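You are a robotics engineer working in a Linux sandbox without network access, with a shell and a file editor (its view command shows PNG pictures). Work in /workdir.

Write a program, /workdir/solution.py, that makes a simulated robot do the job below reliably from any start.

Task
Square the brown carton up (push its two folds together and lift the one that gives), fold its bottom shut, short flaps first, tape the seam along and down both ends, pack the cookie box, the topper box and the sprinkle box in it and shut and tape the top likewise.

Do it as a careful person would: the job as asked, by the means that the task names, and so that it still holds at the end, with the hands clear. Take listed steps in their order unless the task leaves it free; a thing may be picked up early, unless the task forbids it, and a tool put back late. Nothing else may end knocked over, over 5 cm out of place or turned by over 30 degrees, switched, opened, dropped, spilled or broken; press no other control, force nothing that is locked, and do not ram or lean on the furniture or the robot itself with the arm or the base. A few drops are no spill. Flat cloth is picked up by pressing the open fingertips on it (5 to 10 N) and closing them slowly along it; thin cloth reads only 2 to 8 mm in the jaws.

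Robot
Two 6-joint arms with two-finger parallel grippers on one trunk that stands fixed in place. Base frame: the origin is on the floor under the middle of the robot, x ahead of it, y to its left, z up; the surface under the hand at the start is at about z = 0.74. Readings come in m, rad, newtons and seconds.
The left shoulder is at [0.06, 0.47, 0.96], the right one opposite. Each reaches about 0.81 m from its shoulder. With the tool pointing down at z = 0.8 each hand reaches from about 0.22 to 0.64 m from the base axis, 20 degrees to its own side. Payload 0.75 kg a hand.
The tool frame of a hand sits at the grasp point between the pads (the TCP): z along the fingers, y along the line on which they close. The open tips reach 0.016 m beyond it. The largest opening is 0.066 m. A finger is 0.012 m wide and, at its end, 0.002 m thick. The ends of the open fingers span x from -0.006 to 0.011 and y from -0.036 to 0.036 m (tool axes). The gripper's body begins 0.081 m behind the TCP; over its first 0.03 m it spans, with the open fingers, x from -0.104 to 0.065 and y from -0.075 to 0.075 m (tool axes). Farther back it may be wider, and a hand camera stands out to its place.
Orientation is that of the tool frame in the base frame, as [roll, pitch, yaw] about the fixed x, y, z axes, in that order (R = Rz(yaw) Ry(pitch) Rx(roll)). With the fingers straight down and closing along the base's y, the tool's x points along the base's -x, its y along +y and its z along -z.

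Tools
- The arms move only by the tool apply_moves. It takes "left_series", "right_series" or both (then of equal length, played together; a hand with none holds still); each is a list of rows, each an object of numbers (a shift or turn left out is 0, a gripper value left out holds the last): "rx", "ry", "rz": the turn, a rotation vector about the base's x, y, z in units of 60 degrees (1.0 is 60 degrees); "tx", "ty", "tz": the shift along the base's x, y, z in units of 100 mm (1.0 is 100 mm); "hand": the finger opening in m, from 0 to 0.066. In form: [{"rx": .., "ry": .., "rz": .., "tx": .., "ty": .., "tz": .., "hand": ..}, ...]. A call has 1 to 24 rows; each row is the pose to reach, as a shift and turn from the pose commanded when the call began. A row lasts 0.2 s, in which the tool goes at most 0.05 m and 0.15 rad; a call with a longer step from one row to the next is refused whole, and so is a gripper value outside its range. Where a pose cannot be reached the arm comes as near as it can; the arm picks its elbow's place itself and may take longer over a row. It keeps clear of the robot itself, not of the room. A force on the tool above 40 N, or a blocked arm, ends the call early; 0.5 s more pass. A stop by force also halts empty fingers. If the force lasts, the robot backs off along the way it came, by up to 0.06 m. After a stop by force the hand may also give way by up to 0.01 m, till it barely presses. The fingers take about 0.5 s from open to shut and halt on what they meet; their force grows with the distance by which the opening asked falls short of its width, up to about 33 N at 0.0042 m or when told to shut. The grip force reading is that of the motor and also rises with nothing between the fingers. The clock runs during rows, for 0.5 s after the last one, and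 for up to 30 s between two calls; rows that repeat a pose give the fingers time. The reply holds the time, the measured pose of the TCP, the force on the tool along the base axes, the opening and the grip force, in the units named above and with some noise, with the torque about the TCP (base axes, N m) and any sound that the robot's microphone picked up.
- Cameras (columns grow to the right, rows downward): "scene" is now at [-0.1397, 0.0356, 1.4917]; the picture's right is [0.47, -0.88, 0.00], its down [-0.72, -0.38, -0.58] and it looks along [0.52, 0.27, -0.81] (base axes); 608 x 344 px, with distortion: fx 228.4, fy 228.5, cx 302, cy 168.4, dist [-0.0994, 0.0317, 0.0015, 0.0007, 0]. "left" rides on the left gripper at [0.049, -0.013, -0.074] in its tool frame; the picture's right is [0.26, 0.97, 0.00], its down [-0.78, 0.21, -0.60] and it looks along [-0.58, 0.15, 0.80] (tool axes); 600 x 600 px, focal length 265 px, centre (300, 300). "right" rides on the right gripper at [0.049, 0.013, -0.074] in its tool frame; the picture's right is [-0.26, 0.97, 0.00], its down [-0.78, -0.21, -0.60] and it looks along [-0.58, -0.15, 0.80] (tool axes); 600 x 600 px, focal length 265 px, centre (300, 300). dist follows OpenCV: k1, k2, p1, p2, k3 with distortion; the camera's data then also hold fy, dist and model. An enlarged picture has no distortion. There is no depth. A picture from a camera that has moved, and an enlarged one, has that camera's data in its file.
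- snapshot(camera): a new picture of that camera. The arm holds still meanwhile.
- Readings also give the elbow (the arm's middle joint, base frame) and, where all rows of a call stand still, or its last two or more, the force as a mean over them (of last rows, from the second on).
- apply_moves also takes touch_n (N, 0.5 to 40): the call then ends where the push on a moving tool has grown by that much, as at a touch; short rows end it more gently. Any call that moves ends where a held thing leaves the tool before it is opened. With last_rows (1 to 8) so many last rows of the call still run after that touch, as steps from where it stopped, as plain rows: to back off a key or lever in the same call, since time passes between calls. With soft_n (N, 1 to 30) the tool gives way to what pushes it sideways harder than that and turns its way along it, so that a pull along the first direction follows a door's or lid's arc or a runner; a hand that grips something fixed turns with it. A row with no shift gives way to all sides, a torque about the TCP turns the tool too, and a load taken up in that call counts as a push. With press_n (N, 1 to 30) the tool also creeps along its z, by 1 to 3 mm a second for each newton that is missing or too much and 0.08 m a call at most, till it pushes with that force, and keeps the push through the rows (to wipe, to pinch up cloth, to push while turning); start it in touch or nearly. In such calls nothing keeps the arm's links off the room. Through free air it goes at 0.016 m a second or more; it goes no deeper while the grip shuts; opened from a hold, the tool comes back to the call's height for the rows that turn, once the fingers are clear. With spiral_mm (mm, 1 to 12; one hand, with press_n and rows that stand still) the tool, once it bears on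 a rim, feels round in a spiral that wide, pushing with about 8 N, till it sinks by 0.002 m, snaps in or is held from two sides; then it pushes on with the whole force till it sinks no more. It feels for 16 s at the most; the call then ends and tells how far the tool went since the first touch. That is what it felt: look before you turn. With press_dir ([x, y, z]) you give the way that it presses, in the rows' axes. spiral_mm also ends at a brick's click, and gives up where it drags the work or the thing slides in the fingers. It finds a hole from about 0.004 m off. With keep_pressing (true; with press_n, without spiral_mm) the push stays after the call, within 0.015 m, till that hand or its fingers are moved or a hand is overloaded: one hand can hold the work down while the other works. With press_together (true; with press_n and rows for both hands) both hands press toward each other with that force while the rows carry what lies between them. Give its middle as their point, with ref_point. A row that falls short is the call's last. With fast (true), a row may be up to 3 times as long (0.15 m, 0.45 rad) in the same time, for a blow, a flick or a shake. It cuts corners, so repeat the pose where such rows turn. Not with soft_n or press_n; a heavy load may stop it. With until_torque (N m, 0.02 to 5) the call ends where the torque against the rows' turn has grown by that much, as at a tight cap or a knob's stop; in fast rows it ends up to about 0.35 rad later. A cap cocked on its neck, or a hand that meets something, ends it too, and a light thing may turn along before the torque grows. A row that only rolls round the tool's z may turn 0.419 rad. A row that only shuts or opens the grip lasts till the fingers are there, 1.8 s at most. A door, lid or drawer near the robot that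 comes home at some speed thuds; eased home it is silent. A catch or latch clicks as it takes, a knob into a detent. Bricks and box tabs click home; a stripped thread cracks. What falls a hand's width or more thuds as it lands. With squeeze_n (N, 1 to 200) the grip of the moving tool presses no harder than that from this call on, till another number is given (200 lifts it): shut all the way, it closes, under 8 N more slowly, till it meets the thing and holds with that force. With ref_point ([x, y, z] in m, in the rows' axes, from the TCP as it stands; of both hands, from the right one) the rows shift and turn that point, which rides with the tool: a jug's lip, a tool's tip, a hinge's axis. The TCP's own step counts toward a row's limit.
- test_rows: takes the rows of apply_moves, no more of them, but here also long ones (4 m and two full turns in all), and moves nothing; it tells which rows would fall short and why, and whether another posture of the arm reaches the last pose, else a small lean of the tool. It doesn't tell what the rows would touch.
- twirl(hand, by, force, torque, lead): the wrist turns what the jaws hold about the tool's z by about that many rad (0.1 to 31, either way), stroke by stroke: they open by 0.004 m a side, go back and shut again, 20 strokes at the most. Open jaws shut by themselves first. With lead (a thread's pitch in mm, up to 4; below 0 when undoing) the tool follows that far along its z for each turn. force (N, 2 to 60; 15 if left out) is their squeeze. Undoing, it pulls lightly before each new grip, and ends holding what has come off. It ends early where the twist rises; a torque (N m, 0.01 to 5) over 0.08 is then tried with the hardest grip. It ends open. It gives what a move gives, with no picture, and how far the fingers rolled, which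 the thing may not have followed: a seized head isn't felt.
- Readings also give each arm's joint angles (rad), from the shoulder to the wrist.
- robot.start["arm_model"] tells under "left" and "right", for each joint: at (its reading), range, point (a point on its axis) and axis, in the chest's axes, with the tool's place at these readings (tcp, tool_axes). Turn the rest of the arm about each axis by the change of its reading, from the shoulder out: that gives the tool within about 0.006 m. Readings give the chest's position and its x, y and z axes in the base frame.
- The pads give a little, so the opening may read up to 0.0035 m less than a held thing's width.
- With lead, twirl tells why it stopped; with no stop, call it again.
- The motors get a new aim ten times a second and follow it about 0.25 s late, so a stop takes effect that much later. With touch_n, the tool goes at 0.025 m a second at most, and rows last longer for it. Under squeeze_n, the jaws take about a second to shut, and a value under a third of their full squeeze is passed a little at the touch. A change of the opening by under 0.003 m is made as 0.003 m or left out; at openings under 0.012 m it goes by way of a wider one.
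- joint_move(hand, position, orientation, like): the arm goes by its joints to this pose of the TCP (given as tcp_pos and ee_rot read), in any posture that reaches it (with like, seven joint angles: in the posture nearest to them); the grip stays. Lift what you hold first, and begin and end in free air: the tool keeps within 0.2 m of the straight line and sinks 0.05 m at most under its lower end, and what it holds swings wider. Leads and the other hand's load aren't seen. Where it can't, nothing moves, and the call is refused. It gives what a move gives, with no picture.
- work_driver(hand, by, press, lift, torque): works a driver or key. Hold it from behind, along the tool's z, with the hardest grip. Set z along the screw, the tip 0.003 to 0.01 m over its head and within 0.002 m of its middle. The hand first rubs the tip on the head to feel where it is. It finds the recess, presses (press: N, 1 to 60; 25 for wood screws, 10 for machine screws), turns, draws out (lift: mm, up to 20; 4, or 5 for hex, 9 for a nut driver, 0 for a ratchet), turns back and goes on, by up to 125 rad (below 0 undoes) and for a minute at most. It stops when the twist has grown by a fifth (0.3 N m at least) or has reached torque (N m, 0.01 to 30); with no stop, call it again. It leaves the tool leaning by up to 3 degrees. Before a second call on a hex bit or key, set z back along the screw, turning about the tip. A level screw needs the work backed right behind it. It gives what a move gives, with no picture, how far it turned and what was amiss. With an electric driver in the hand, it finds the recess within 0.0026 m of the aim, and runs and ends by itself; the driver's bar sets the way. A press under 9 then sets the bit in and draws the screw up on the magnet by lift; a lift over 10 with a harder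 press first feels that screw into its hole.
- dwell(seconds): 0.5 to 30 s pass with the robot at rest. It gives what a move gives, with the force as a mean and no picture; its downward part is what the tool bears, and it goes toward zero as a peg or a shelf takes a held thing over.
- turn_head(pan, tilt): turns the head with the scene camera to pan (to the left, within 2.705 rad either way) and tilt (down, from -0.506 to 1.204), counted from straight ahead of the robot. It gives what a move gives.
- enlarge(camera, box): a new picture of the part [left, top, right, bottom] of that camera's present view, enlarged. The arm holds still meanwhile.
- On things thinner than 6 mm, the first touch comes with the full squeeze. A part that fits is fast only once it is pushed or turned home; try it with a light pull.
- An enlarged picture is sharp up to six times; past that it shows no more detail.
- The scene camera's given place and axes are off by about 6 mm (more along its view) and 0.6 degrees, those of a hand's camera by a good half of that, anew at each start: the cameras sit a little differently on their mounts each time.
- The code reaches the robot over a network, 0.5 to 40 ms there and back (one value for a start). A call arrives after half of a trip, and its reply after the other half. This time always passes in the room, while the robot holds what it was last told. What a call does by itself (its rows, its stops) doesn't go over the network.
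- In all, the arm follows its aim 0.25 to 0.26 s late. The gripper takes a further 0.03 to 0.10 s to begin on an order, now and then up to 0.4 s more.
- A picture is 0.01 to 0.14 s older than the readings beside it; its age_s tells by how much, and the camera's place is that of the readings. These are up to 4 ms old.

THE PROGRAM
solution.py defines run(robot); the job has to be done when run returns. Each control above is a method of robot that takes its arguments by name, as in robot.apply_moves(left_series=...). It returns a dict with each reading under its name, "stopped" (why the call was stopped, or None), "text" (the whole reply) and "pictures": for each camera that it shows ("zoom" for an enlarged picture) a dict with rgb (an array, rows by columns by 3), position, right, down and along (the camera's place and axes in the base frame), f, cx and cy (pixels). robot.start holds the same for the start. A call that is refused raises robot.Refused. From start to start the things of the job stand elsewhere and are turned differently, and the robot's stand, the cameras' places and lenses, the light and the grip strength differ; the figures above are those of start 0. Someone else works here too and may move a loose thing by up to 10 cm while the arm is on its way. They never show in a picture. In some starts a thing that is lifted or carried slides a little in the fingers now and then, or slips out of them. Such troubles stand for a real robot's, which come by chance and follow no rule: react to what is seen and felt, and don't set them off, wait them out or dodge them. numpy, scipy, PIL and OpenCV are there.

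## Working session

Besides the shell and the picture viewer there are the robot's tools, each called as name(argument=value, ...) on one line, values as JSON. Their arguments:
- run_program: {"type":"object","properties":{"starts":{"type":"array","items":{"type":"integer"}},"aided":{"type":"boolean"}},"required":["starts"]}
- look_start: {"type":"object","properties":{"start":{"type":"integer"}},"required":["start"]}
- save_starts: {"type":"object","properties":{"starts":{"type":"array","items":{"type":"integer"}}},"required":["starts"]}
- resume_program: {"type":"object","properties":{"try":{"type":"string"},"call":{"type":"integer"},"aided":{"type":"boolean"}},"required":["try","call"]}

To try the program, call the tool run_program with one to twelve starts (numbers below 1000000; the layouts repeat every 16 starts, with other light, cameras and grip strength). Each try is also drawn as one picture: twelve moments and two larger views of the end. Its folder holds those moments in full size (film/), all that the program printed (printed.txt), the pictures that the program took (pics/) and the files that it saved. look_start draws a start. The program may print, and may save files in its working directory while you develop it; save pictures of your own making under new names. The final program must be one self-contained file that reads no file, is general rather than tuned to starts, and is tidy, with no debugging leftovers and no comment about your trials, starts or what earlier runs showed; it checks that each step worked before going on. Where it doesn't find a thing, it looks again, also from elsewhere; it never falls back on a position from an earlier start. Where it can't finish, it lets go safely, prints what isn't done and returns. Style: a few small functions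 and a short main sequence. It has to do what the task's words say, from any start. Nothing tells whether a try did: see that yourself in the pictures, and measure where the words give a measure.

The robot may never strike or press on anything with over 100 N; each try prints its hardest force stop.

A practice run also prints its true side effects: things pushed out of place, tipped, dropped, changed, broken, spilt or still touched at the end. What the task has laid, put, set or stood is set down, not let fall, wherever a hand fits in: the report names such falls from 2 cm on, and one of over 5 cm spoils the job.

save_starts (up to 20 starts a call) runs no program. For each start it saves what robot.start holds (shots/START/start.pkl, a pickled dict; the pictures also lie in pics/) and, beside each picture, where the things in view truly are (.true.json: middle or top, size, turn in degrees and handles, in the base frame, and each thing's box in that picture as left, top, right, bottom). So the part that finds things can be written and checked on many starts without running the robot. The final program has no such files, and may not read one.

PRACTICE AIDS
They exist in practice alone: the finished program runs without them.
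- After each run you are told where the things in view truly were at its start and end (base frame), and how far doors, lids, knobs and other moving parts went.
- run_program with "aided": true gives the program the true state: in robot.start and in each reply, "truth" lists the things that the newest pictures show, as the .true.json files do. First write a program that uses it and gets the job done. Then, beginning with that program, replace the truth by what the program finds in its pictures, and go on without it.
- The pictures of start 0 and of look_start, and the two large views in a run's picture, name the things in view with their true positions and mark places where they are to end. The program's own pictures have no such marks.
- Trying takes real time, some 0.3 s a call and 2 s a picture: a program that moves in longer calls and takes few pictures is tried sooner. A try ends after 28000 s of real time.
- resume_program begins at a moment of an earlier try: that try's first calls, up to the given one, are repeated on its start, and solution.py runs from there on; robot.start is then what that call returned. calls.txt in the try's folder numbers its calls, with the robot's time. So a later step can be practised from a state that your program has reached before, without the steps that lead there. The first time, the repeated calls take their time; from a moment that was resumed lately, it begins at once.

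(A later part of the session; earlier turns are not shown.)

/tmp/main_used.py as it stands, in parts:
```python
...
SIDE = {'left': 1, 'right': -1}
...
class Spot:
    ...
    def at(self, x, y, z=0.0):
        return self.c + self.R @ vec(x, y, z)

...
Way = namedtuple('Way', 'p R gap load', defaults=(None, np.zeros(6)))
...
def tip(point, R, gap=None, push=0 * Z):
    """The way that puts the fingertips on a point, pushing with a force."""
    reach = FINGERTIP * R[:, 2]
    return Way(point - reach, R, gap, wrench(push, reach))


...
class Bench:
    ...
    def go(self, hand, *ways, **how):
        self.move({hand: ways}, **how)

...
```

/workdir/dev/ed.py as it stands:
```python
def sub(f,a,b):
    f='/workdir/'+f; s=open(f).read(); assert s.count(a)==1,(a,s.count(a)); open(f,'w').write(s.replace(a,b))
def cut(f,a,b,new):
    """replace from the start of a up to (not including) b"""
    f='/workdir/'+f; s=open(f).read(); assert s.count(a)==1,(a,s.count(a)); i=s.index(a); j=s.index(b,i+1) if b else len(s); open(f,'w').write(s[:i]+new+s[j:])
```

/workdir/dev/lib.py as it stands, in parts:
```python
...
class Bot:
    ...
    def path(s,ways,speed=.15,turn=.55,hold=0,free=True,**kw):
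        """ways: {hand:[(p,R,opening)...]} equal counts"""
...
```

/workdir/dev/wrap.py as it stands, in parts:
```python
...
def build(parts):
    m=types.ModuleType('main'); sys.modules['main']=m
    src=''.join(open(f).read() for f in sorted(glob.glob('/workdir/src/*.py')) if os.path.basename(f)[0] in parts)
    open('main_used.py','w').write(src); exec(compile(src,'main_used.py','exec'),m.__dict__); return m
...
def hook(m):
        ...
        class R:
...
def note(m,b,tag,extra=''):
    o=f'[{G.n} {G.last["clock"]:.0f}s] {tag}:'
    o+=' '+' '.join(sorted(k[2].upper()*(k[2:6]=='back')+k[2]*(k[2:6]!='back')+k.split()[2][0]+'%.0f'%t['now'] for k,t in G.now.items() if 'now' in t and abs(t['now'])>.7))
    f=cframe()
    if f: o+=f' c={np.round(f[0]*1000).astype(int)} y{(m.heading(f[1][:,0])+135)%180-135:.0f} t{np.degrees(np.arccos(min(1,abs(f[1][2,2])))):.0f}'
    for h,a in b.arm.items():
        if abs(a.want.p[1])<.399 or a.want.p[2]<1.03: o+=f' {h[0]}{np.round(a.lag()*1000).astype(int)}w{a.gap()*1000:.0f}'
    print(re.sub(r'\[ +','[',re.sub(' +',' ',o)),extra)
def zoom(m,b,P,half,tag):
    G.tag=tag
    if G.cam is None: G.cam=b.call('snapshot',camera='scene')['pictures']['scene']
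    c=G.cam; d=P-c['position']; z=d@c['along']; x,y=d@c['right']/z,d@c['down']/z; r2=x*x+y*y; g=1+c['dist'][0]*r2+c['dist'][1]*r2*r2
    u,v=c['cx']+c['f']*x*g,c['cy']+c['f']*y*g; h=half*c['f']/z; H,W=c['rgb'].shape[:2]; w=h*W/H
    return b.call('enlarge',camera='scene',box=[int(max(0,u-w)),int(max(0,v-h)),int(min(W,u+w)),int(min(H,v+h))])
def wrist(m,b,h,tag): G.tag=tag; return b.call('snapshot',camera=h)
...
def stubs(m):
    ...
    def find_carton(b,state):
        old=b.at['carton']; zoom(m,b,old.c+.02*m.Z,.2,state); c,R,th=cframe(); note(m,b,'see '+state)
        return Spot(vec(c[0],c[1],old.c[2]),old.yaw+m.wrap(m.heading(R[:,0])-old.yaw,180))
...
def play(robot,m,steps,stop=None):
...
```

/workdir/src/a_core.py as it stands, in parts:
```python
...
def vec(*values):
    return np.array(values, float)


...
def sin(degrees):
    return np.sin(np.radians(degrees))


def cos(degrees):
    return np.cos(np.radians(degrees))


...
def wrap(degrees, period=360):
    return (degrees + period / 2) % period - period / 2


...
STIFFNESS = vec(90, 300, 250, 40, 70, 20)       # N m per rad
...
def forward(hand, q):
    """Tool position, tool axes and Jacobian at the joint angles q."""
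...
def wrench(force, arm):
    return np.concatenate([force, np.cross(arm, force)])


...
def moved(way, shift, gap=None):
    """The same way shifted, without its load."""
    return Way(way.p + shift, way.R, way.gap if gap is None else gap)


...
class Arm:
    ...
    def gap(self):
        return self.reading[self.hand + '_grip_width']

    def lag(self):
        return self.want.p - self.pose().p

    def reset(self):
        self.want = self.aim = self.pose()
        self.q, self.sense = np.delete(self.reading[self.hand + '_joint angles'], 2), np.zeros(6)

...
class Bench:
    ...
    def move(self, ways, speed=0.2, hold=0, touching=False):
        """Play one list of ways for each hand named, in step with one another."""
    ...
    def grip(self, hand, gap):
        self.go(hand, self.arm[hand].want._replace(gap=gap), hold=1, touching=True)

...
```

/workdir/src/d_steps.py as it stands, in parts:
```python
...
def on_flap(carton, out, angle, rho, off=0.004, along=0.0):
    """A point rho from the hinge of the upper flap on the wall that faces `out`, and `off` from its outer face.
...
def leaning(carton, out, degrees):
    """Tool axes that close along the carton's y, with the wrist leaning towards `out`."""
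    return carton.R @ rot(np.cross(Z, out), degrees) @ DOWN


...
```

run_program(starts=[11,13,14], aided=true)

```text
start 11: the program ran to its end; ended at 19 s after 13 calls; force stops 0; side effects: none; picture: runs/044_start11/film.png
truly, at the start (base frame, m): cookie box middle [0.619, 0.215, 0.759], turned -132.0 degrees; brown carton inside top [0.381, 0.14, 0.818], turned -90.0 degrees; topper box middle [0.625, 0.426, 0.757], turned 88.0 degrees; sprinkle box middle [0.505, -0.179, 0.758], turned 169.0 degrees; brown carton back bottom flap middle [0.337, -0.01, 0.751], turned to 0.0 degrees (shut 90.0, open 0.0); brown carton back wall middle [0.423, -0.01, 0.751], turned to 178.0 degrees (shut 90.0, open 0.0); brown carton front bottom flap middle [0.337, 0.14, 0.742], turned to 0.0 degrees (shut 90.0, open 0.0); brown carton left bottom flap middle [0.341, 0.175, 0.748], turned to 0.0 degrees (shut 90.0, open 0.0); brown carton back top flap middle [0.509, -0.01, 0.751], turned to 0.0 degrees (shut 90.0, open 0.0); brown carton left wall middle [0.423, 0.175, 0.748], turned to 2.0 degrees (shut 90.0, open 0.0); brown carton front top flap middle [0.509, 0.14, 0.742], turned to 0.0 degrees (shut 90.0, open 0.0); brown carton left top flap middle [0.505, 0.175, 0.748], turned to 0.0 degrees (shut 90.0, open 0.0); red tape gun middle [0.452, -0.321, 0.769], turned 10.0 degrees
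truly, at the end (base frame, m): cookie box middle [0.619, 0.215, 0.759], turned -132.0 degrees; brown carton inside top [0.382, 0.14, 0.818], turned -90.0 degrees; topper box middle [0.625, 0.426, 0.757], turned 88.0 degrees; sprinkle box middle [0.505, -0.179, 0.758], turned 169.0 degrees; brown carton left wall middle [0.425, 0.175, 0.748], turned to 2.0 degrees (shut 90.0, open 0.0); brown carton right wall middle [0.424, -0.046, 0.744], turned to 2.0 degrees (shut 90.0, open 0.0); brown carton left bottom flap middle [0.342, 0.175, 0.748], turned to 0.0 degrees (shut 90.0, open 0.0); brown carton right bottom flap middle [0.342, -0.045, 0.744], turned to -0.0 degrees (shut 90.0, open 0.0); brown carton back wall middle [0.424, -0.01, 0.751], turned to 178.0 degrees (shut 90.0, open 0.0); brown carton left top flap middle [0.507, 0.175, 0.748], turned to 0.0 degrees (shut 90.0, open 0.0); brown carton back bottom flap middle [0.338, -0.01, 0.751], turned to 0.0 degrees (shut 90.0, open 0.0); brown carton front bottom flap middle [0.338, 0.14, 0.742], turned to 0.1 degrees (shut 90.0, open 0.0); red tape gun middle [0.452, -0.321, 0.769], turned 10.0 degrees; brown carton back top flap middle [0.511, -0.01, 0.751], turned to 0.0 degrees (shut 90.0, open 0.0); brown carton front top flap middle [0.511, 0.14, 0.742], turned to 0.1 degrees (shut 90.0, open 0.0); small dropper bottle middle [0.358, -0.529, 0.773], turned -115.0 degrees
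truly, parts that move: brown carton back bottom flap turns from 90 (shut) to 0 (open) degrees: 0 at the start, 0 to 0 on the way, 0 at the end; brown carton back wall turns from 90 (shut) to 0 (open) degrees: 178 at the start, 178 to 178 on the way, 178 at the end; brown carton front bottom flap turns from 90 (shut) to 0 (open) degrees: 0 at the start, 0 to 0.1 on the way, 0.1 at the end; brown carton left bottom flap turns from 90 (shut) to 0 (open) degrees: 0 at the start, 0 to 0 on the way, 0 at the end; brown carton back top flap turns from 90 (shut) to 0 (open) degrees: 0 at the start, 0 to 0 on the way, 0 at the end; brown carton left wall turns from 90 (shut) to 0 (open) degrees: 2 at the start, 2 to 2.1 on the way, 2 at the end; brown carton front top flap turns from 90 (shut) to 0 (open) degrees: 0 at the start, 0 to 0.1 on the way, 0.1 at the end; brown carton left top flap turns from 90 (shut) to 0 (open) degrees: 0 at the start, 0 to 0 on the way, 0 at the end
== survey call 0 t=0 rt=0
   table coo[619 215]-132 top[625 426]88 spr[ 505 -179]169 gun[ 452 -321]10 fla[422  65]0
== lay_out call 4 t=4 rt=7
== square call 4 t=4 rt=7
[9 12s] edge: Bw178 lw2 c=[424 63 748] y-90 t90 l[-3 1 -3]w0 r[-2 -3 -3]w0 up 5.4 5.7 out -1.3 -3.1
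[10 15s] opened 35: Bw178 lw2 c=[431 72 787] y-89 t90 l[-6 -4 -2]w0 r[-13 13 -3]w0 spread 17.2
FAILED square Trouble('the carton did not open') ['square_up:449']
[12 19s] fail: Bw178 lw2 c=[424 65 748] y-90 t90 l[0 -1 0]w0 r[-3 1 -2]w0

start 13: the program ran to its end; ended at 126 s after 66 calls; force stops 0; side effects: order carton back bottom is still touched; picture: runs/044_start13/film.png
truly, at the start (base frame, m): brown carton middle [0.324, 0.243, 0.742], turned -80.0 degrees; cookie box middle [0.449, 0.414, 0.759], turned 170.0 degrees; brown carton inside top [0.282, 0.236, 0.818], turned -80.0 degrees; topper box middle [0.596, 0.278, 0.757], turned 12.0 degrees; sprinkle box middle [0.572, -0.066, 0.758], turned -8.0 degrees; brown carton back bottom flap middle [0.265, 0.08, 0.751], turned to 0.0 degrees (shut 90.0, open 0.0); brown carton back wall middle [0.35, 0.096, 0.751], turned to 178.0 degrees (shut 90.0, open 0.0); brown carton left top flap middle [0.399, 0.292, 0.748], turned to 0.0 degrees (shut 90.0, open 0.0); brown carton back top flap middle [0.435, 0.111, 0.751], turned to 0.0 degrees (shut 90.0, open 0.0); brown carton left wall middle [0.317, 0.278, 0.748], turned to 2.0 degrees (shut 90.0, open 0.0); brown carton left bottom flap middle [0.236, 0.263, 0.748], turned to 0.0 degrees (shut 90.0, open 0.0); brown carton front top flap middle [0.409, 0.258, 0.742], turned to 0.0 degrees (shut 90.0, open 0.0); red tape gun middle [0.412, -0.208, 0.769], turned 0.0 degrees; brown carton front bottom flap middle [0.239, 0.228, 0.742], turned to 0.0 degrees (shut 90.0, open 0.0)
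truly, at the end (base frame, m): brown carton middle [0.402, -0.104, 0.864], turned 37.0 degrees; cookie box middle [0.523, 0.413, 0.759], turned 170.0 degrees; brown carton inside top [0.356, -0.043, 0.906], turned 37.0 degrees; topper box middle [0.598, 0.278, 0.757], turned 11.0 degrees; sprinkle box middle [0.579, -0.068, 0.758], turned -2.0 degrees; brown carton back bottom flap middle [0.316, 0.021, 0.95], turned to 2.1 degrees (shut 90.0, open 0.0); brown carton back wall middle [0.315, 0.022, 0.864], turned to 92.6 degrees (shut 90.0, open 0.0); brown carton left bottom flap middle [0.301, -0.087, 0.908], turned to 90.0 degrees (shut 90.0, open 0.0); brown carton right bottom flap middle [0.416, 0.005, 0.908], turned to 90.1 degrees (shut 90.0, open 0.0); brown carton back top flap middle [0.314, 0.023, 0.778], turned to -1.4 degrees (shut 90.0, open 0.0); brown carton front bottom flap middle [0.384, -0.08, 0.935], turned to 52.9 degrees (shut 90.0, open 0.0); brown carton left wall middle [0.269, -0.108, 0.864], turned to 87.4 degrees (shut 90.0, open 0.0); brown carton right wall middle [0.448, 0.027, 0.864], turned to 87.4 degrees (shut 90.0, open 0.0); brown carton left top flap middle [0.269, -0.108, 0.782], turned to -0.0 degrees (shut 90.0, open 0.0); brown carton right top flap middle [0.448, 0.026, 0.782], turned to 0.0 degrees (shut 90.0, open 0.0); brown carton front top flap middle [0.402, -0.103, 0.778], turned to 1.7 degrees (shut 90.0, open 0.0)
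truly, parts that move: brown carton back bottom flap turns from 90 (shut) to 0 (open) degrees: 0 at the start, 0 to 12.2 on the way, 2.1 at the end; brown carton back wall turns from 90 (shut) to 0 (open) degrees: 178 at the start, 45 to 178 on the way, 92.6 at the end; brown carton left top flap turns from 90 (shut) to 0 (open) degrees: 0 at the start, 0 to 0 on the way, -0 at the end; brown carton back top flap turns from 90 (shut) to 0 (open) degrees: 0 at the start, -2.9 to 8.7 on the way, -1.4 at the end; brown carton left wall turns from 90 (shut) to 0 (open) degrees: 2 at the start, 2 to 135 on the way, 87.4 at the end; brown carton left bottom flap turns from 90 (shut) to 0 (open) degrees: 0 at the start, -1.2 to 146.4 on the way, 90 at the end; brown carton front top flap turns from 90 (shut) to 0 (open) degrees: 0 at the start, 0 to 6.6 on the way, 1.7 at the end; brown carton front bottom flap turns from 90 (shut) to 0 (open) degrees: 0 at the start, 0 to 90.3 on the way, 52.9 at the end
== survey call 0 t=0 rt=0
   table coo[449 414]170 top[596 278]12 spr[572 -66]-8 gun[ 412 -208]0 fla[336 169]10
== lay_out call 4 t=4 rt=6
   table coo[523 413]170
   table spr[576 -68]-3 fla[414 101]0
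== square call 16 t=24 rt=37
[21 32s] edge: Bw178 lw2 c=[415 102 748] y-90 t90 l[1 0 1]w0 r[-2 -3 -1]w0 up 7.8 7.5 out 0.3 -2.6
[22 35s] opened 35: Bw144 lw36 c=[416 117 789] y-90 t90 l[2 0 1]w0 r[-4 -2 -4]w0 spread -1.8
[23 37s] opened 65: Bw109 lw71 c=[413 146 820] y-91 t90 l[1 2 0]w0 r[0 -3 -5]w0 
[25 40s] opened 95: Bw72 lw108 c=[419 192 823] y-90 t90 l[-2 -6 2]w0 r[-10 5 1]w36 
[26 42s] alone: Bw74 fb1 lw106 c=[414 194 816] y-90 t89 l[3 0 1]w0 r[-5 1 2]w36 
[28 49s] overbent: Bw45 fb1 lw135 c=[418 241 796] y-90 t90 l[2 0 -1]w0 r[-4 -4 -3]w36 
== stand call 31 t=56 rt=91
[32 56s] tube: Bw92 lw88 c=[417 208 819] y-92 t90 
  ?? 33 left elbow 0.536 [0.291 0.347 0.992]
  ?? 33 right wrist 0.609 [0.278 0.1   0.971]
[35 62s] pinched: Bw90 fb1 lb1 lw90 rb2 rw90 c=[420 205 819] y-92 t90 l[-5 -2 -1]w3 r[-3 0 -2]w3 
  ?? 36 right wrist 0.590 [ 0.372 -0.101  0.981]
  ?? 37 right wrist 0.588 [ 0.372 -0.102  0.975]
  ?? 38 right wrist 0.586 [ 0.372 -0.102  0.969]
== tuck call 40 t=72 rt=124
[41 72s] see open: lb-1 lw90 rw90 c=[350 3 864] y-89 t0 
[44 86s] tucked: Bw91 fb1 ft3 lb146 lw89 rb149 rw89 c=[348 1 864] y-89 t0 l[2 8 -3]w0 r[4 -10 -3]w0 
== swing call 46 t=90 rt=156
[47 90s] see tucked: lb88 lw89 rb89 rw89 c=[349 1 864] y-89 t0 
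  ?? 48 right wrist 0.587 [0.273 0.    1.04 ]
== shut_bottom call 53 t=103 rt=176
[54 103s] see tucked: Bw93 c=[369 24 864] y-20 t0 
[58 112s] right shut: Bb2 Bt9 Bw93 fb90 ft5 lb90 lw87 rb90 rw87 c=[378 28 863] y-19 t0 l[-8 -8 -9]w3 r[-10 7 0]w0 
[62 119s] left shut: Bb2 Bt-3 Bw93 fb90 ft7 lb90 lw87 rb90 rw87 c=[361 4 864] y-3 t0 l[-13 -12 3]w0 r[-8 7 0]w0 
[66 126s] held: Bb2 Bt-1 Bw93 fb53 ft2 lb90 lw87 rb90 rw87 c=[358 -41 864] y37 t0 l[4 -4 10]w60 
stop before tape_bottom call 66

start 14: the program ran to its end; ended at 124 s after 69 calls; force stops 1, the hardest at 40 N; side effects: order carton is still touched; order carton back bottom is still touched; order carton front bottom is still touched; picture: runs/044_start14/film.png
truly, at the start (base frame, m): brown carton middle [0.388, 0.118, 0.742], turned -49.0 degrees; cookie box middle [0.324, 0.354, 0.759], turned 106.0 degrees; brown carton inside top [0.356, 0.091, 0.818], turned -49.0 degrees; topper box middle [0.671, 0.388, 0.757], turned -119.0 degrees; sprinkle box middle [0.681, -0.229, 0.758], turned 101.0 degrees; brown carton left top flap middle [0.427, 0.198, 0.748], turned to 0.0 degrees (shut 90.0, open 0.0); brown carton left wall middle [0.365, 0.145, 0.748], turned to 2.0 degrees (shut 90.0, open 0.0); brown carton back bottom flap middle [0.42, -0.052, 0.751], turned to 0.0 degrees (shut 90.0, open 0.0); brown carton front bottom flap middle [0.322, 0.062, 0.742], turned to 0.0 degrees (shut 90.0, open 0.0); brown carton left bottom flap middle [0.302, 0.091, 0.748], turned to 0.0 degrees (shut 90.0, open 0.0); brown carton front top flap middle [0.453, 0.174, 0.742], turned to 0.0 degrees (shut 90.0, open 0.0); brown carton back wall middle [0.485, 0.005, 0.751], turned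 to 178.0 degrees (shut 90.0, open 0.0); red tape gun middle [0.396, -0.309, 0.769], turned 25.0 degrees; brown carton back top flap middle [0.551, 0.061, 0.751], turned to 0.0 degrees (shut 90.0, open 0.0)
truly, at the end (base frame, m): brown carton middle [0.4, -0.069, 0.864], turned 19.0 degrees; cookie box middle [0.275, 0.352, 0.759], turned 107.0 degrees; brown carton inside top [0.375, 0.004, 0.905], turned 19.0 degrees; topper box middle [0.671, 0.388, 0.757], turned -119.0 degrees; sprinkle box middle [0.681, -0.229, 0.758], turned 101.0 degrees; brown carton back bottom flap middle [0.348, 0.092, 0.945], turned to -23.4 degrees (shut 90.0, open 0.0); brown carton front bottom flap middle [0.399, -0.065, 0.95], turned to 4.4 degrees (shut 90.0, open 0.0); brown carton right bottom flap middle [0.446, 0.03, 0.914], turned to 79.0 degrees (shut 90.0, open 0.0); brown carton back wall middle [0.353, 0.077, 0.862], turned to 91.7 degrees (shut 90.0, open 0.0); brown carton right wall middle [0.482, 0.041, 0.863], turned to 88.3 degrees (shut 90.0, open 0.0); brown carton front top flap middle [0.399, -0.068, 0.778], turned to 4.5 degrees (shut 90.0, open 0.0); brown carton left bottom flap middle [0.307, -0.021, 0.914], turned to 79.6 degrees (shut 90.0, open 0.0); brown carton right top flap middle [0.483, 0.04, 0.78], turned to -0.5 degrees (shut 90.0, open 0.0); brown carton left wall middle [0.271, -0.033, 0.863], turned to 88.3 degrees (shut 90.0, open 0.0); brown carton back top flap middle [0.35, 0.086, 0.777], turned to -15.7 degrees (shut 90.0, open 0.0); brown carton left top flap middle [0.272, -0.034, 0.78], turned to 1.4 degrees (shut 90.0, open 0.0)
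truly, parts that move: brown carton left top flap turns from 90 (shut) to 0 (open) degrees: 0 at the start, 0 to 1.4 on the way, 1.4 at the end; brown carton left wall turns from 90 (shut) to 0 (open) degrees: 2 at the start, 2 to 135 on the way, 88.3 at the end; brown carton back bottom flap turns from 90 (shut) to 0 (open) degrees: 0 at the start, -23.4 to 11.1 on the way, -23.4 at the end; brown carton front bottom flap turns from 90 (shut) to 0 (open) degrees: 0 at the start, -0.2 to 5.3 on the way, 4.4 at the end; brown carton left bottom flap turns from 90 (shut) to 0 (open) degrees: 0 at the start, 0 to 133.9 on the way, 79.6 at the end; brown carton front top flap turns from 90 (shut) to 0 (open) degrees: 0 at the start, 0 to 18.4 on the way, 4.5 at the end; brown carton back wall turns from 90 (shut) to 0 (open) degrees: 178 at the start, 45 to 178 on the way, 91.7 at the end; brown carton back top flap turns from 90 (shut) to 0 (open) degrees: 0 at the start, -15.8 to 15.6 on the way, -15.7 at the end
== survey call 0 t=0 rt=0
   table coo[324 354]106 top[671 388]-119 spr[ 681 -229]101 gun[ 396 -309]25 fla[437  62]41
== lay_out call 4 t=4 rt=9
   table coo[275 352]107
   table fla[413  55]4
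   table fla[416  62]0
== square call 22 t=31 rt=50
[27 39s] edge: Bw178 lw2 c=[416 68 748] y-91 t90 l[-3 -2 -1]w0 r[-2 3 0]w0 up 5.5 4.4 out 2.1 2.5
[28 42s] opened 35: Bw141 lw39 c=[415 85 791] y-91 t90 l[0 0 0]w0 r[0 -7 -5]w0 spread -6.5
[29 44s] opened 65: Bw114 lw66 c=[414 108 818] y-91 t89 l[3 3 1]w0 r[2 -3 -1]w0 
[31 48s] opened 95: Bw76 ft1 lw104 c=[421 158 822] y-90 t90 l[3 -2 4]w0 r[-2 1 6]w36 
[32 49s] alone: Bw79 ft1 lw101 c=[418 160 817] y-89 t90 l[1 1 1]w0 r[-1 1 7]w36 
[34 56s] overbent: Bw45 ft1 lw135 c=[419 200 796] y-89 t90 l[1 0 0]w0 r[0 -4 -1]w35 
== stand call 37 t=63 rt=103
[38 63s] tube: Bw92 lw88 c=[419 165 819] y-91 t90 
[41 69s] pinched: Bw89 ft1 lb5 lw91 rw91 c=[423 171 819] y-91 t90 l[-3 1 0]w3 r[-4 -1 -2]w3 
  ?? 42 right wrist 0.590 [ 0.372 -0.101  0.981]
  ?? 43 right wrist 0.588 [ 0.372 -0.102  0.975]
  ?? 44 right wrist 0.586 [ 0.372 -0.102  0.969]
== tuck call 46 t=78 rt=128
[47 78s] see open: lw92 rb-1 rw92 c=[361 12 864] y-90 t0 
[50 92s] tucked: Bt-1 Bw89 ft8 lb134 lw91 rb133 rw91 c=[354 13 864] y-89 t0 l[6 10 -4]w0 r[6 -9 -5]w0 
== swing call 52 t=97 rt=158
[53 97s] see tucked: lb80 lw91 rb80 rw91 c=[358 13 864] y-89 t0 
  ?? 54 right wrist 0.600 [0.281 0.012 1.04 ]
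== shut_bottom call 59 t=109 rt=177
[60 109s] see tucked: Bw93 lb80 lw87 c=[372 30 864] y-17 t0 
[64 118s] right shut: Bb9 Bt16 Bw91 fb3 ft3 lb80 lw89 rb79 rw89 c=[405 56 863] y-11 t1 l[-22 -28 -1]w4 r[-15 23 12]w0 
  !! 68 stopped in row 10 (left hand): the force on the tool passed its limit at 40 N (the readings are from after the stop); th {}
FAILED shut_bottom Trouble('stopped in row 10 (left hand): the force on the tool passed its limit at 40 N (the readings are from after the stop); the commanded pose is now the measured one') ['shut_bottom:594', 'fold_long_flap:564', 'go:246', 'move:239']
[68 124s] fail: Bb-23 Bt-16 Bw92 fb4 ft4 lb80 lt1 lw88 rb79 rw88 c=[377 4 863] y19 t1 l[0 0 0]w13 r[0 0 0]w0
```

View /workdir/runs/044_start13/film.png

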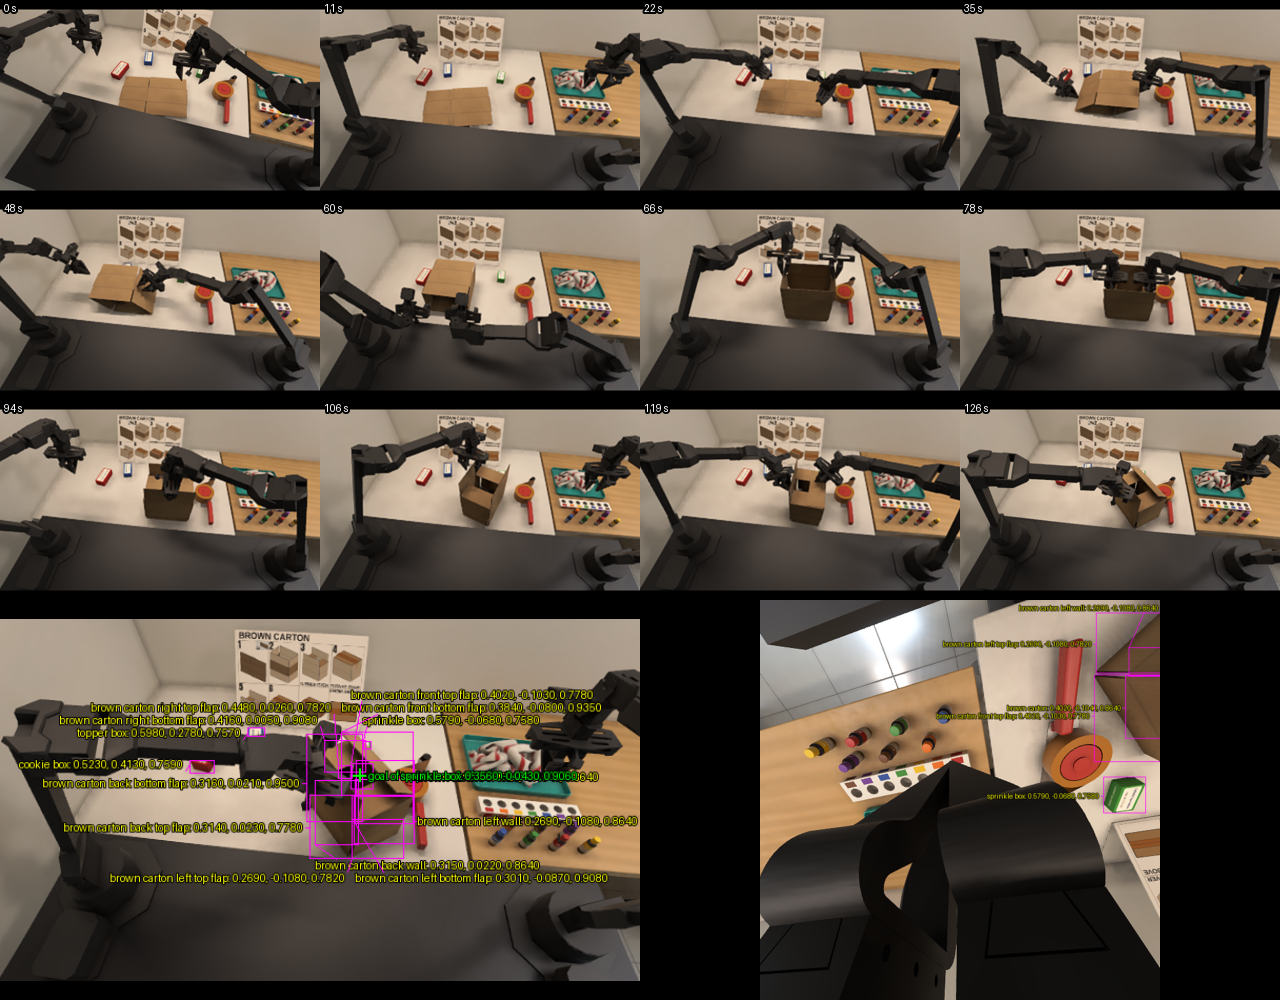

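```bash
cd /workdir; cat runs/029_start11/printed.txt | cut -c1-220 | head -20; ls runs/044_start13/st runs/044_start14/st; sed -n 50,56p runs/044_start13/calls.txt
cat > solution.py <<'E'
import sys; sys.path.insert(0,'/workdir/dev')
import wrap, numpy as np
def run(robot):
    m=wrap.build('abd'); wrap.hook(m); wrap.stubs(m); vec,X,Y,Z,SIDE,Way=m.vec,m.X,m.Y,m.Z,m.SIDE,m.Way
    def exp(b):
        c=m.find_carton(b,'tucked')
        pinch=Way(m.on_flap(c,-Y,0,.058,0),c.R@m.DOWN,.045)
        b.go('right',m.moved(pinch,.07*Z),pinch); b.grip('right',0)
        f=lambda a,rho=.055,off=.004,al=0:m.tip(m.on_flap(c,Y,a,rho,off,al),m.leaning(c,Y,35),0)
        b.go('left',f(0,.115,.035),f(0,off=.022))
        for a in(0,10,20,30,45,60):
            b.go('left',f(a),speed=.06,touching=True); m.note(b,f'a{a}',str(b.arm['left'].reading['left_ft_force']))
            if a==30: wrap.wrist(m,b,'right','w'); wrap.zoom(m,b,c.at(0,0,.06),.1,'z')
    wrap.play(robot,m,[('shut_bottom',exp)])
E
```

```text
[78 t=88 rt=14] yawed | l p=[0.327 0.281 1.046] e=[-3  1 -4] r=[0 0 0] F=[ 2 -2 -1] w=0.0 | r p=[ 0.398 -0.076  1.018] e=[-2 -1 -2] r=[0 0 0] F=[-6 -7 -3] w=40.3
     Bb=23 Bw=90 fb=33 ft=1 lb=86 lw=90 rb=84 rw=90 [ 0.413 -0.003  0.864] yaw 165 w [ 0.  0. -1.]
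[82 t=95 rt=21] 90 | l p=[0.427 0.037 0.944] e=[10 -1 15] r=[-2 -1  2] F=[ 5 -2 10] w=0.0 | r p=[ 0.406 -0.046  0.942] e=[10  1 13] r=[ 1 -1 -1] F=[5 2 8] w=0.0
     Bb=67 Bt=-3 Bw=89 fb=77 ft=7 lb=89 lw=91 rb=89 rw=91 [ 0.409 -0.01   0.864] yaw 165 w [ 0.  0. -1.]
[85 t=96 rt=24] 120 | l p=[0.423 0.038 0.929] e=[ 4 -9 18] r=[-2 -1  0] F=[ 6 -8 12] w=0.0 | r p=[ 0.401 -0.05   0.93 ] e=[ 7  6 19] r=[ 2 -2 -1] F=[7 7 6] w=0.0
     Bb=90 Bt=-2 Bw=88 fb=90 ft=6 lb=90 lw=92 rb=90 rw=92 [ 0.408 -0.009  0.864] yaw 166 w [ 0.  0. -1.]
[87 t=98 rt=26] free | l p=[0.421 0.049 1.018] e=[1 0 3] r=[0 0 0] F=[ 1  0 -2] w=0.0 | r p=[ 0.392 -0.057  1.021] e=[-1  2  6] r=[0 0 0] F=[ 0  1 -3] w=0.0
     Bb=45 Bw=90 fb=45 ft=1 lb=86 lw=90 rb=86 rw=90 [ 0.408 -0.005  0.864] yaw 166 w [-0.  0. -1.]
[90 t=102 rt=30] above | l p=[0.327 0.013 0.981] e=[-2  0  0] r=[0 0 0] F=[ 0 -1  2] w=60.0 | r p=[ 0.36  -0.279  1.017] e=[ 0  1 -3] r=[0 0 0] F=[3 2 0] w=66.0
     Bb=45 Bw=90 fb=45 ft=1 lb=86 lw=90 rb=86 rw=90 [ 0.408 -0.005  0.864] yaw 166 w [-0.  0. -1.]
[92 t=104 rt=34] held | l p=[0.33  0.01  0.939] e=[ 0 -4  8] r=[-1 -1  0] F=[ 0  0 11] w=59.3 | r p=[ 0.359 -0.279  1.017] e=[-1  1 -3] r=[0 0 0] F=[3 3 1] w=66.0
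     Bb=83 Bw=90 fb=82 ft=1 lb=89 lw=90 rb=89 rw=90 [ 0.408 -0.005  0.864] yaw 167 w [ 0.  0. -1.]
runs/044_start13/st:
000_survey.ck
004_lay_out.ck
016_square.ck
031_stand.ck
040_tuck.ck
046_swing.ck
053_shut_bottom.ck
066_tape_bottom.ck

runs/044_start14/st:
000_survey.ck
004_lay_out.ck
022_square.ck
037_stand.ck
046_tuck.ck
052_swing.ck
059_shut_bottom.ck
50 98.0 s apply_moves
51 99.5 s apply_moves
52 100.6 s apply_moves
53 103.0 s apply_moves
54 103.0 s enlarge
55 105.5 s apply_moves
56 106.5 s apply_moves
```

resume_program(try="runs/044_start13", call=53, aided=true)

```text
start 13: the program ran to its end; ended at 115 s after 12 calls; force stops 0; side effects: order carton back bottom is still touched; order carton front bottom is still touched; picture: runs/045_start13/film.png
truly, at the start (base frame, m): brown carton middle [0.324, 0.243, 0.742], turned -80.0 degrees; cookie box middle [0.449, 0.414, 0.759], turned 170.0 degrees; brown carton inside top [0.282, 0.236, 0.818], turned -80.0 degrees; topper box middle [0.596, 0.278, 0.757], turned 12.0 degrees; sprinkle box middle [0.572, -0.066, 0.758], turned -8.0 degrees; brown carton back bottom flap middle [0.265, 0.08, 0.751], turned to 0.0 degrees (shut 90.0, open 0.0); brown carton back wall middle [0.35, 0.096, 0.751], turned to 178.0 degrees (shut 90.0, open 0.0); brown carton left top flap middle [0.399, 0.292, 0.748], turned to 0.0 degrees (shut 90.0, open 0.0); brown carton back top flap middle [0.435, 0.111, 0.751], turned to 0.0 degrees (shut 90.0, open 0.0); brown carton left wall middle [0.317, 0.278, 0.748], turned to 2.0 degrees (shut 90.0, open 0.0); brown carton left bottom flap middle [0.236, 0.263, 0.748], turned to 0.0 degrees (shut 90.0, open 0.0); brown carton front top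 flap middle [0.409, 0.258, 0.742], turned to 0.0 degrees (shut 90.0, open 0.0); red tape gun middle [0.412, -0.208, 0.769], turned 0.0 degrees; brown carton front bottom flap middle [0.239, 0.228, 0.742], turned to 0.0 degrees (shut 90.0, open 0.0)
truly, at the end (base frame, m): brown carton middle [0.337, -0.055, 0.864], turned -20.0 degrees; cookie box middle [0.523, 0.413, 0.759], turned 170.0 degrees; brown carton inside top [0.363, 0.017, 0.906], turned -20.0 degrees; topper box middle [0.598, 0.278, 0.757], turned 11.0 degrees; sprinkle box middle [0.579, -0.068, 0.758], turned -2.0 degrees; brown carton back bottom flap middle [0.39, 0.075, 0.948], turned to 20.0 degrees (shut 90.0, open 0.0); brown carton front bottom flap middle [0.338, -0.052, 0.95], turned to 4.0 degrees (shut 90.0, open 0.0); brown carton back wall middle [0.395, 0.088, 0.864], turned to 92.6 degrees (shut 90.0, open 0.0); brown carton right bottom flap middle [0.436, -0.007, 0.909], turned to 89.1 degrees (shut 90.0, open 0.0); brown carton left bottom flap middle [0.296, 0.04, 0.909], turned to 88.0 degrees (shut 90.0, open 0.0); brown carton right wall middle [0.471, -0.021, 0.864], turned to 87.4 degrees (shut 90.0, open 0.0); brown carton left wall middle [0.261, 0.054, 0.864], turned to 87.4 degrees (shut 90.0, open 0.0); brown carton back top flap middle [0.395, 0.087, 0.778], turned to 0.7 degrees (shut 90.0, open 0.0); brown carton front top flap middle [0.338, -0.05, 0.778], turned to 6.4 degrees (shut 90.0, open 0.0); brown carton right top flap middle [0.471, -0.021, 0.781], turned to 0.0 degrees (shut 90.0, open 0.0); brown carton left top flap middle [0.261, 0.055, 0.781], turned to -0.0 degrees (shut 90.0, open 0.0)
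truly, parts that move: brown carton back bottom flap turns from 90 (shut) to 0 (open) degrees: 0 at the start, 0 to 20 on the way, 20 at the end; brown carton back wall turns from 90 (shut) to 0 (open) degrees: 178 at the start, 45 to 178 on the way, 92.6 at the end; brown carton left top flap turns from 90 (shut) to 0 (open) degrees: 0 at the start, 0 to 0 on the way, -0 at the end; brown carton back top flap turns from 90 (shut) to 0 (open) degrees: 0 at the start, 0 to 0.9 on the way, 0.7 at the end; brown carton left wall turns from 90 (shut) to 0 (open) degrees: 2 at the start, 2 to 135 on the way, 87.4 at the end; brown carton left bottom flap turns from 90 (shut) to 0 (open) degrees: 0 at the start, -1.2 to 146.4 on the way, 88 at the end; brown carton front top flap turns from 90 (shut) to 0 (open) degrees: 0 at the start, 0 to 6.4 on the way, 6.4 at the end; brown carton front bottom flap turns from 90 (shut) to 0 (open) degrees: 0 at the start, 0 to 4 on the way, 4 at the end
resumed 044_start13/st/053_shut_bottom.ck 0.00
== shut_bottom call 53 t=103 rt=159
[54 103s] see tucked: Bw93 c=[369 24 864] y-20 t0 
[58 110s] a0: Bt1 Bw93 lb88 lw87 rb89 rw87 c=[368 24 864] y-20 t0 l[-2 1 -2]w0 r[0 0 -5]w3 [-2.8, 3.5, -0.7]
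[59 111s] a10: Bb3 Bt1 Bw93 lb88 lw87 rb89 rw87 c=[368 23 864] y-20 t0 l[-6 -5 -2]w0 r[0 0 -5]w3 [-4.4, 5.7, -1.1]
[60 112s] a20: Bb6 Bt1 Bw93 fb2 lb88 lw87 rb89 rw87 c=[368 23 865] y-20 t1 l[-10 -9 -2]w0 r[0 1 -5]w3 [-3.9, 7.3, 0.1]
[61 113s] a30: Bb10 Bt1 Bw93 fb3 ft1 lb88 lw87 rb89 rw87 c=[367 21 865] y-20 t1 l[-14 -12 -3]w0 r[0 2 -5]w3 [-3.2, 8.4, 0.7]
[64 114s] a45: Bb14 Bt1 Bw93 fb4 ft4 lb88 lw87 rb89 rw87 c=[366 19 865] y-20 t1 l[-22 -18 -4]w0 r[1 3 -4]w3 [-3.1, 11.1, 2.5]
[65 115s] a60: Bb20 Bw93 fb4 ft6 lb88 lw87 rb89 rw87 c=[366 16 864] y-20 t0 l[-28 -23 -5]w0 r[1 4 -4]w3 [1.7, 10.5, 5.2]
```

```bash
cd /workdir; N=2 dev/m 2 1 "zoom|right"
```

```text
(no output)
```

View /workdir/v/a.png

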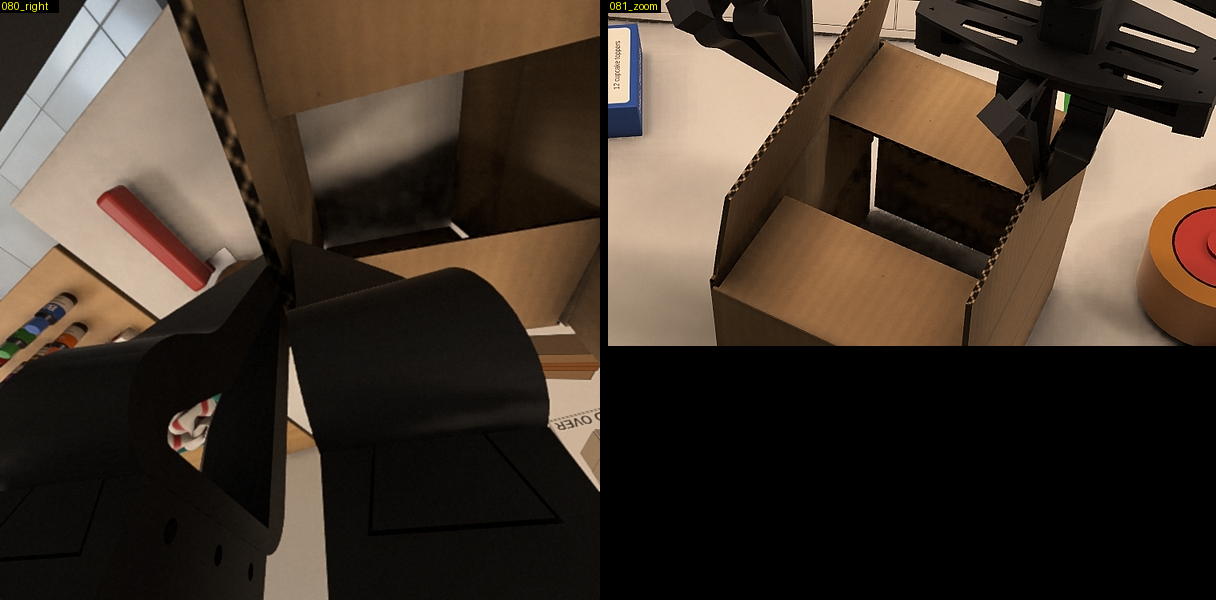

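```bash
cd /workdir; cd dev; python - <<'E'
from ed import *
sub('src/a_core.py','''    def reset(self):''','''    def push(self):
        """The force that the tool exerts, as told by how far the soft joints have given."""
        J = forward(self.hand, self.q)[2][:3]
        return self.want.load[:3] + np.linalg.solve(J / STIFFNESS @ J.T, self.lag())

    def reset(self):''')
sub('dev/wrap.py',"o+=f' {h[0]}{np.round(a.lag()*1000).astype(int)}w{a.gap()*1000:.0f}'","o+=f' {h[0]}{np.round(a.lag()*1000).astype(int)}F{np.round(a.push()).astype(int)}w{a.gap()*1000:.0f}'")
E
cd ..
cat > solution.py <<'E'
import sys; sys.path.insert(0,'/workdir/dev')
import wrap, numpy as np
def run(robot):
    m=wrap.build('abd'); wrap.hook(m); wrap.stubs(m); vec,X,Y,Z,SIDE,Way=m.vec,m.X,m.Y,m.Z,m.SIDE,m.Way
    def exp(b):
        c=m.find_carton(b,'tucked')
        pinch=Way(m.on_flap(c,-Y,0,.058,0),c.R@m.DOWN,0)
        b.go('right',m.moved(pinch,.07*Z,.045),m.moved(pinch,0*Z,.045)); b.grip('right',0)
        f=lambda a,F=0,rho=.062,off=.004,al=0:m.tip(m.on_flap(c,Y,a,rho,off,al),m.leaning(c,Y,35),0,c.R@vec(0,-m.cos(a),-m.sin(a))*F)
        b.go('left',f(0,0,.115,.035),f(0,off=.022))
        for a,F in((0,0),(10,5),(20,9),(30,10),(40,10),(50,10),(60,9),(75,8),(88,6),(70,2),(50,0),(30,0)):
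            b.move({'left':[f(a,F)],'right':[pinch._replace(load=m.wrench(c.R@Y*F*m.cos(a),0*Z))]},speed=.06,touching=True); m.note(b,f'a{a}')
    wrap.play(robot,m,[('shut_bottom',exp)])
E
```

```text
(no output)
```

resume_program(try="runs/044_start13", call=53, aided=true)

```text
start 13: the program ran to its end; ended at 120 s after 16 calls; force stops 0; side effects: order carton front bottom is still touched; picture: runs/046_start13/film.png
truly, at the start (base frame, m): brown carton middle [0.324, 0.243, 0.742], turned -80.0 degrees; cookie box middle [0.449, 0.414, 0.759], turned 170.0 degrees; brown carton inside top [0.282, 0.236, 0.818], turned -80.0 degrees; topper box middle [0.596, 0.278, 0.757], turned 12.0 degrees; sprinkle box middle [0.572, -0.066, 0.758], turned -8.0 degrees; brown carton back bottom flap middle [0.265, 0.08, 0.751], turned to 0.0 degrees (shut 90.0, open 0.0); brown carton back wall middle [0.35, 0.096, 0.751], turned to 178.0 degrees (shut 90.0, open 0.0); brown carton left top flap middle [0.399, 0.292, 0.748], turned to 0.0 degrees (shut 90.0, open 0.0); brown carton back top flap middle [0.435, 0.111, 0.751], turned to 0.0 degrees (shut 90.0, open 0.0); brown carton left wall middle [0.317, 0.278, 0.748], turned to 2.0 degrees (shut 90.0, open 0.0); brown carton left bottom flap middle [0.236, 0.263, 0.748], turned to 0.0 degrees (shut 90.0, open 0.0); brown carton front top flap middle [0.409, 0.258, 0.742], turned to 0.0 degrees (shut 90.0, open 0.0); red tape gun middle [0.412, -0.208, 0.769], turned 0.0 degrees; brown carton front bottom flap middle [0.239, 0.228, 0.742], turned to 0.0 degrees (shut 90.0, open 0.0)
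truly, at the end (base frame, m): brown carton middle [0.338, -0.048, 0.864], turned -19.0 degrees; cookie box middle [0.523, 0.413, 0.759], turned 170.0 degrees; brown carton inside top [0.363, 0.025, 0.906], turned -19.0 degrees; topper box middle [0.598, 0.278, 0.757], turned 11.0 degrees; sprinkle box middle [0.579, -0.068, 0.758], turned -2.0 degrees; brown carton front bottom flap middle [0.338, -0.048, 0.95], turned to 0.2 degrees (shut 90.0, open 0.0); brown carton back bottom flap middle [0.386, 0.07, 0.939], turned to 44.8 degrees (shut 90.0, open 0.0); brown carton right bottom flap middle [0.436, 0.001, 0.909], turned to 89.4 degrees (shut 90.0, open 0.0); brown carton back wall middle [0.395, 0.095, 0.864], turned to 92.6 degrees (shut 90.0, open 0.0); brown carton left bottom flap middle [0.296, 0.046, 0.909], turned to 88.4 degrees (shut 90.0, open 0.0); brown carton right wall middle [0.472, -0.013, 0.864], turned to 87.4 degrees (shut 90.0, open 0.0); brown carton left wall middle [0.261, 0.06, 0.864], turned to 87.4 degrees (shut 90.0, open 0.0); brown carton front top flap middle [0.338, -0.048, 0.778], turned to 0.6 degrees (shut 90.0, open 0.0); brown carton back top flap middle [0.394, 0.095, 0.778], turned to 0.5 degrees (shut 90.0, open 0.0); brown carton right top flap middle [0.472, -0.013, 0.782], turned to 0.0 degrees (shut 90.0, open 0.0); brown carton left top flap middle [0.261, 0.06, 0.782], turned to -0.0 degrees (shut 90.0, open 0.0)
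truly, parts that move: brown carton back bottom flap turns from 90 (shut) to 0 (open) degrees: 0 at the start, 0 to 90.3 on the way, 44.8 at the end; brown carton back wall turns from 90 (shut) to 0 (open) degrees: 178 at the start, 91.6 to 178 on the way, 92.6 at the end; brown carton left top flap turns from 90 (shut) to 0 (open) degrees: 0 at the start, 0 to 0 on the way, -0 at the end; brown carton back top flap turns from 90 (shut) to 0 (open) degrees: 0 at the start, 0 to 1 on the way, 0.5 at the end; brown carton left wall turns from 90 (shut) to 0 (open) degrees: 2 at the start, 2 to 88.4 on the way, 87.4 at the end; brown carton left bottom flap turns from 90 (shut) to 0 (open) degrees: 0 at the start, 0 to 90 on the way, 88.4 at the end; brown carton front top flap turns from 90 (shut) to 0 (open) degrees: 0 at the start, 0 to 1 on the way, 0.6 at the end; brown carton front bottom flap turns from 90 (shut) to 0 (open) degrees: 0 at the start, -0.2 to 2 on the way, 0.2 at the end
resumed 045_start13/st/053_shut_bottom.ck 0.00
== shut_bottom call 53 t=103 rt=4
[54 103s] see tucked: Bw93 c=[369 24 864] y-20 t0 
[58 110s] a0: Bt1 Bw93 lb88 lw87 rb89 rw87 c=[368 24 864] y-20 t0 l[-2 1 -2]F[-1 1 -1]w0 r[0 0 -5]F[0 1 -4]w3 
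[59 111s] a10: Bb10 Bt1 Bw93 fb1 lb88 lw87 rb89 rw87 c=[368 24 865] y-20 t0 l[-3 1 -2]F[-5 -2 -1]w0 r[0 -1 -5]F[2 5 -4]w3 
[60 112s] a20: Bb23 Bt1 Bw93 fb2 lb88 lw87 rb89 rw87 c=[368 25 864] y-20 t0 l[-1 3 -2]F[-5 -5 -3]w0 r[-1 -2 -5]F[2 6 -3]w3 
[61 113s] a30: Bb35 Bt1 Bw92 fb2 lb88 lw88 rb89 rw88 c=[368 25 864] y-20 t0 l[0 4 0]F[-5 -4 -3]w0 r[-1 -3 -5]F[2 6 -3]w3 
[62 114s] a40: Bb44 Bt1 Bw92 fb2 lb88 lw88 rb89 rw88 c=[368 25 864] y-20 t0 l[0 3 0]F[-5 -4 -5]w0 r[0 -2 -5]F[2 6 -3]w3 
[63 115s] a50: Bb52 Bt1 Bw92 fb2 lb88 lw88 rb89 rw88 c=[368 25 864] y-20 t0 l[-1 2 1]F[-4 -3 -6]w0 r[0 -2 -5]F[1 4 -3]w3 
[64 115s] a60: Bb61 Bt1 Bw92 fb1 ft1 lb88 lw88 rb89 rw88 c=[368 24 864] y-19 t0 l[-1 1 0]F[-3 -2 -6]w0 r[0 -2 -5]F[1 3 -4]w3 
[65 116s] a75: Bb78 Bt1 Bw92 lb89 lw88 rb89 rw88 c=[366 26 864] y-20 t0 l[1 0 3]F[-1 -1 -6]w0 r[0 -2 -5]F[0 1 -4]w3 
[66 117s] a88: Bb90 Bw92 lb90 lw88 rb90 rw88 c=[367 25 864] y-19 t0 l[1 -1 3]F[0 0 -4]w0 r[0 -1 -5]F[0 0 -4]w3 
[67 118s] a70: Bb69 Bw93 lb88 lw87 rb89 rw87 c=[366 23 864] y-19 t0 l[-1 2 -2]F[-1 1 -2]w0 r[1 0 -5]F[2 2 -4]w3 
[68 119s] a50: Bb48 Bw93 lb88 lw87 rb89 rw87 c=[367 24 864] y-19 t0 l[-4 2 -4]F[-3 3 -1]w0 r[1 0 -5]F[1 1 -4]w3 
[69 120s] a30: Bb45 Bw93 lb88 lw87 rb89 rw87 c=[367 24 864] y-19 t0 l[-2 1 -1]F[-2 2 0]w0 r[1 0 -5]F[1 1 -4]w3
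```

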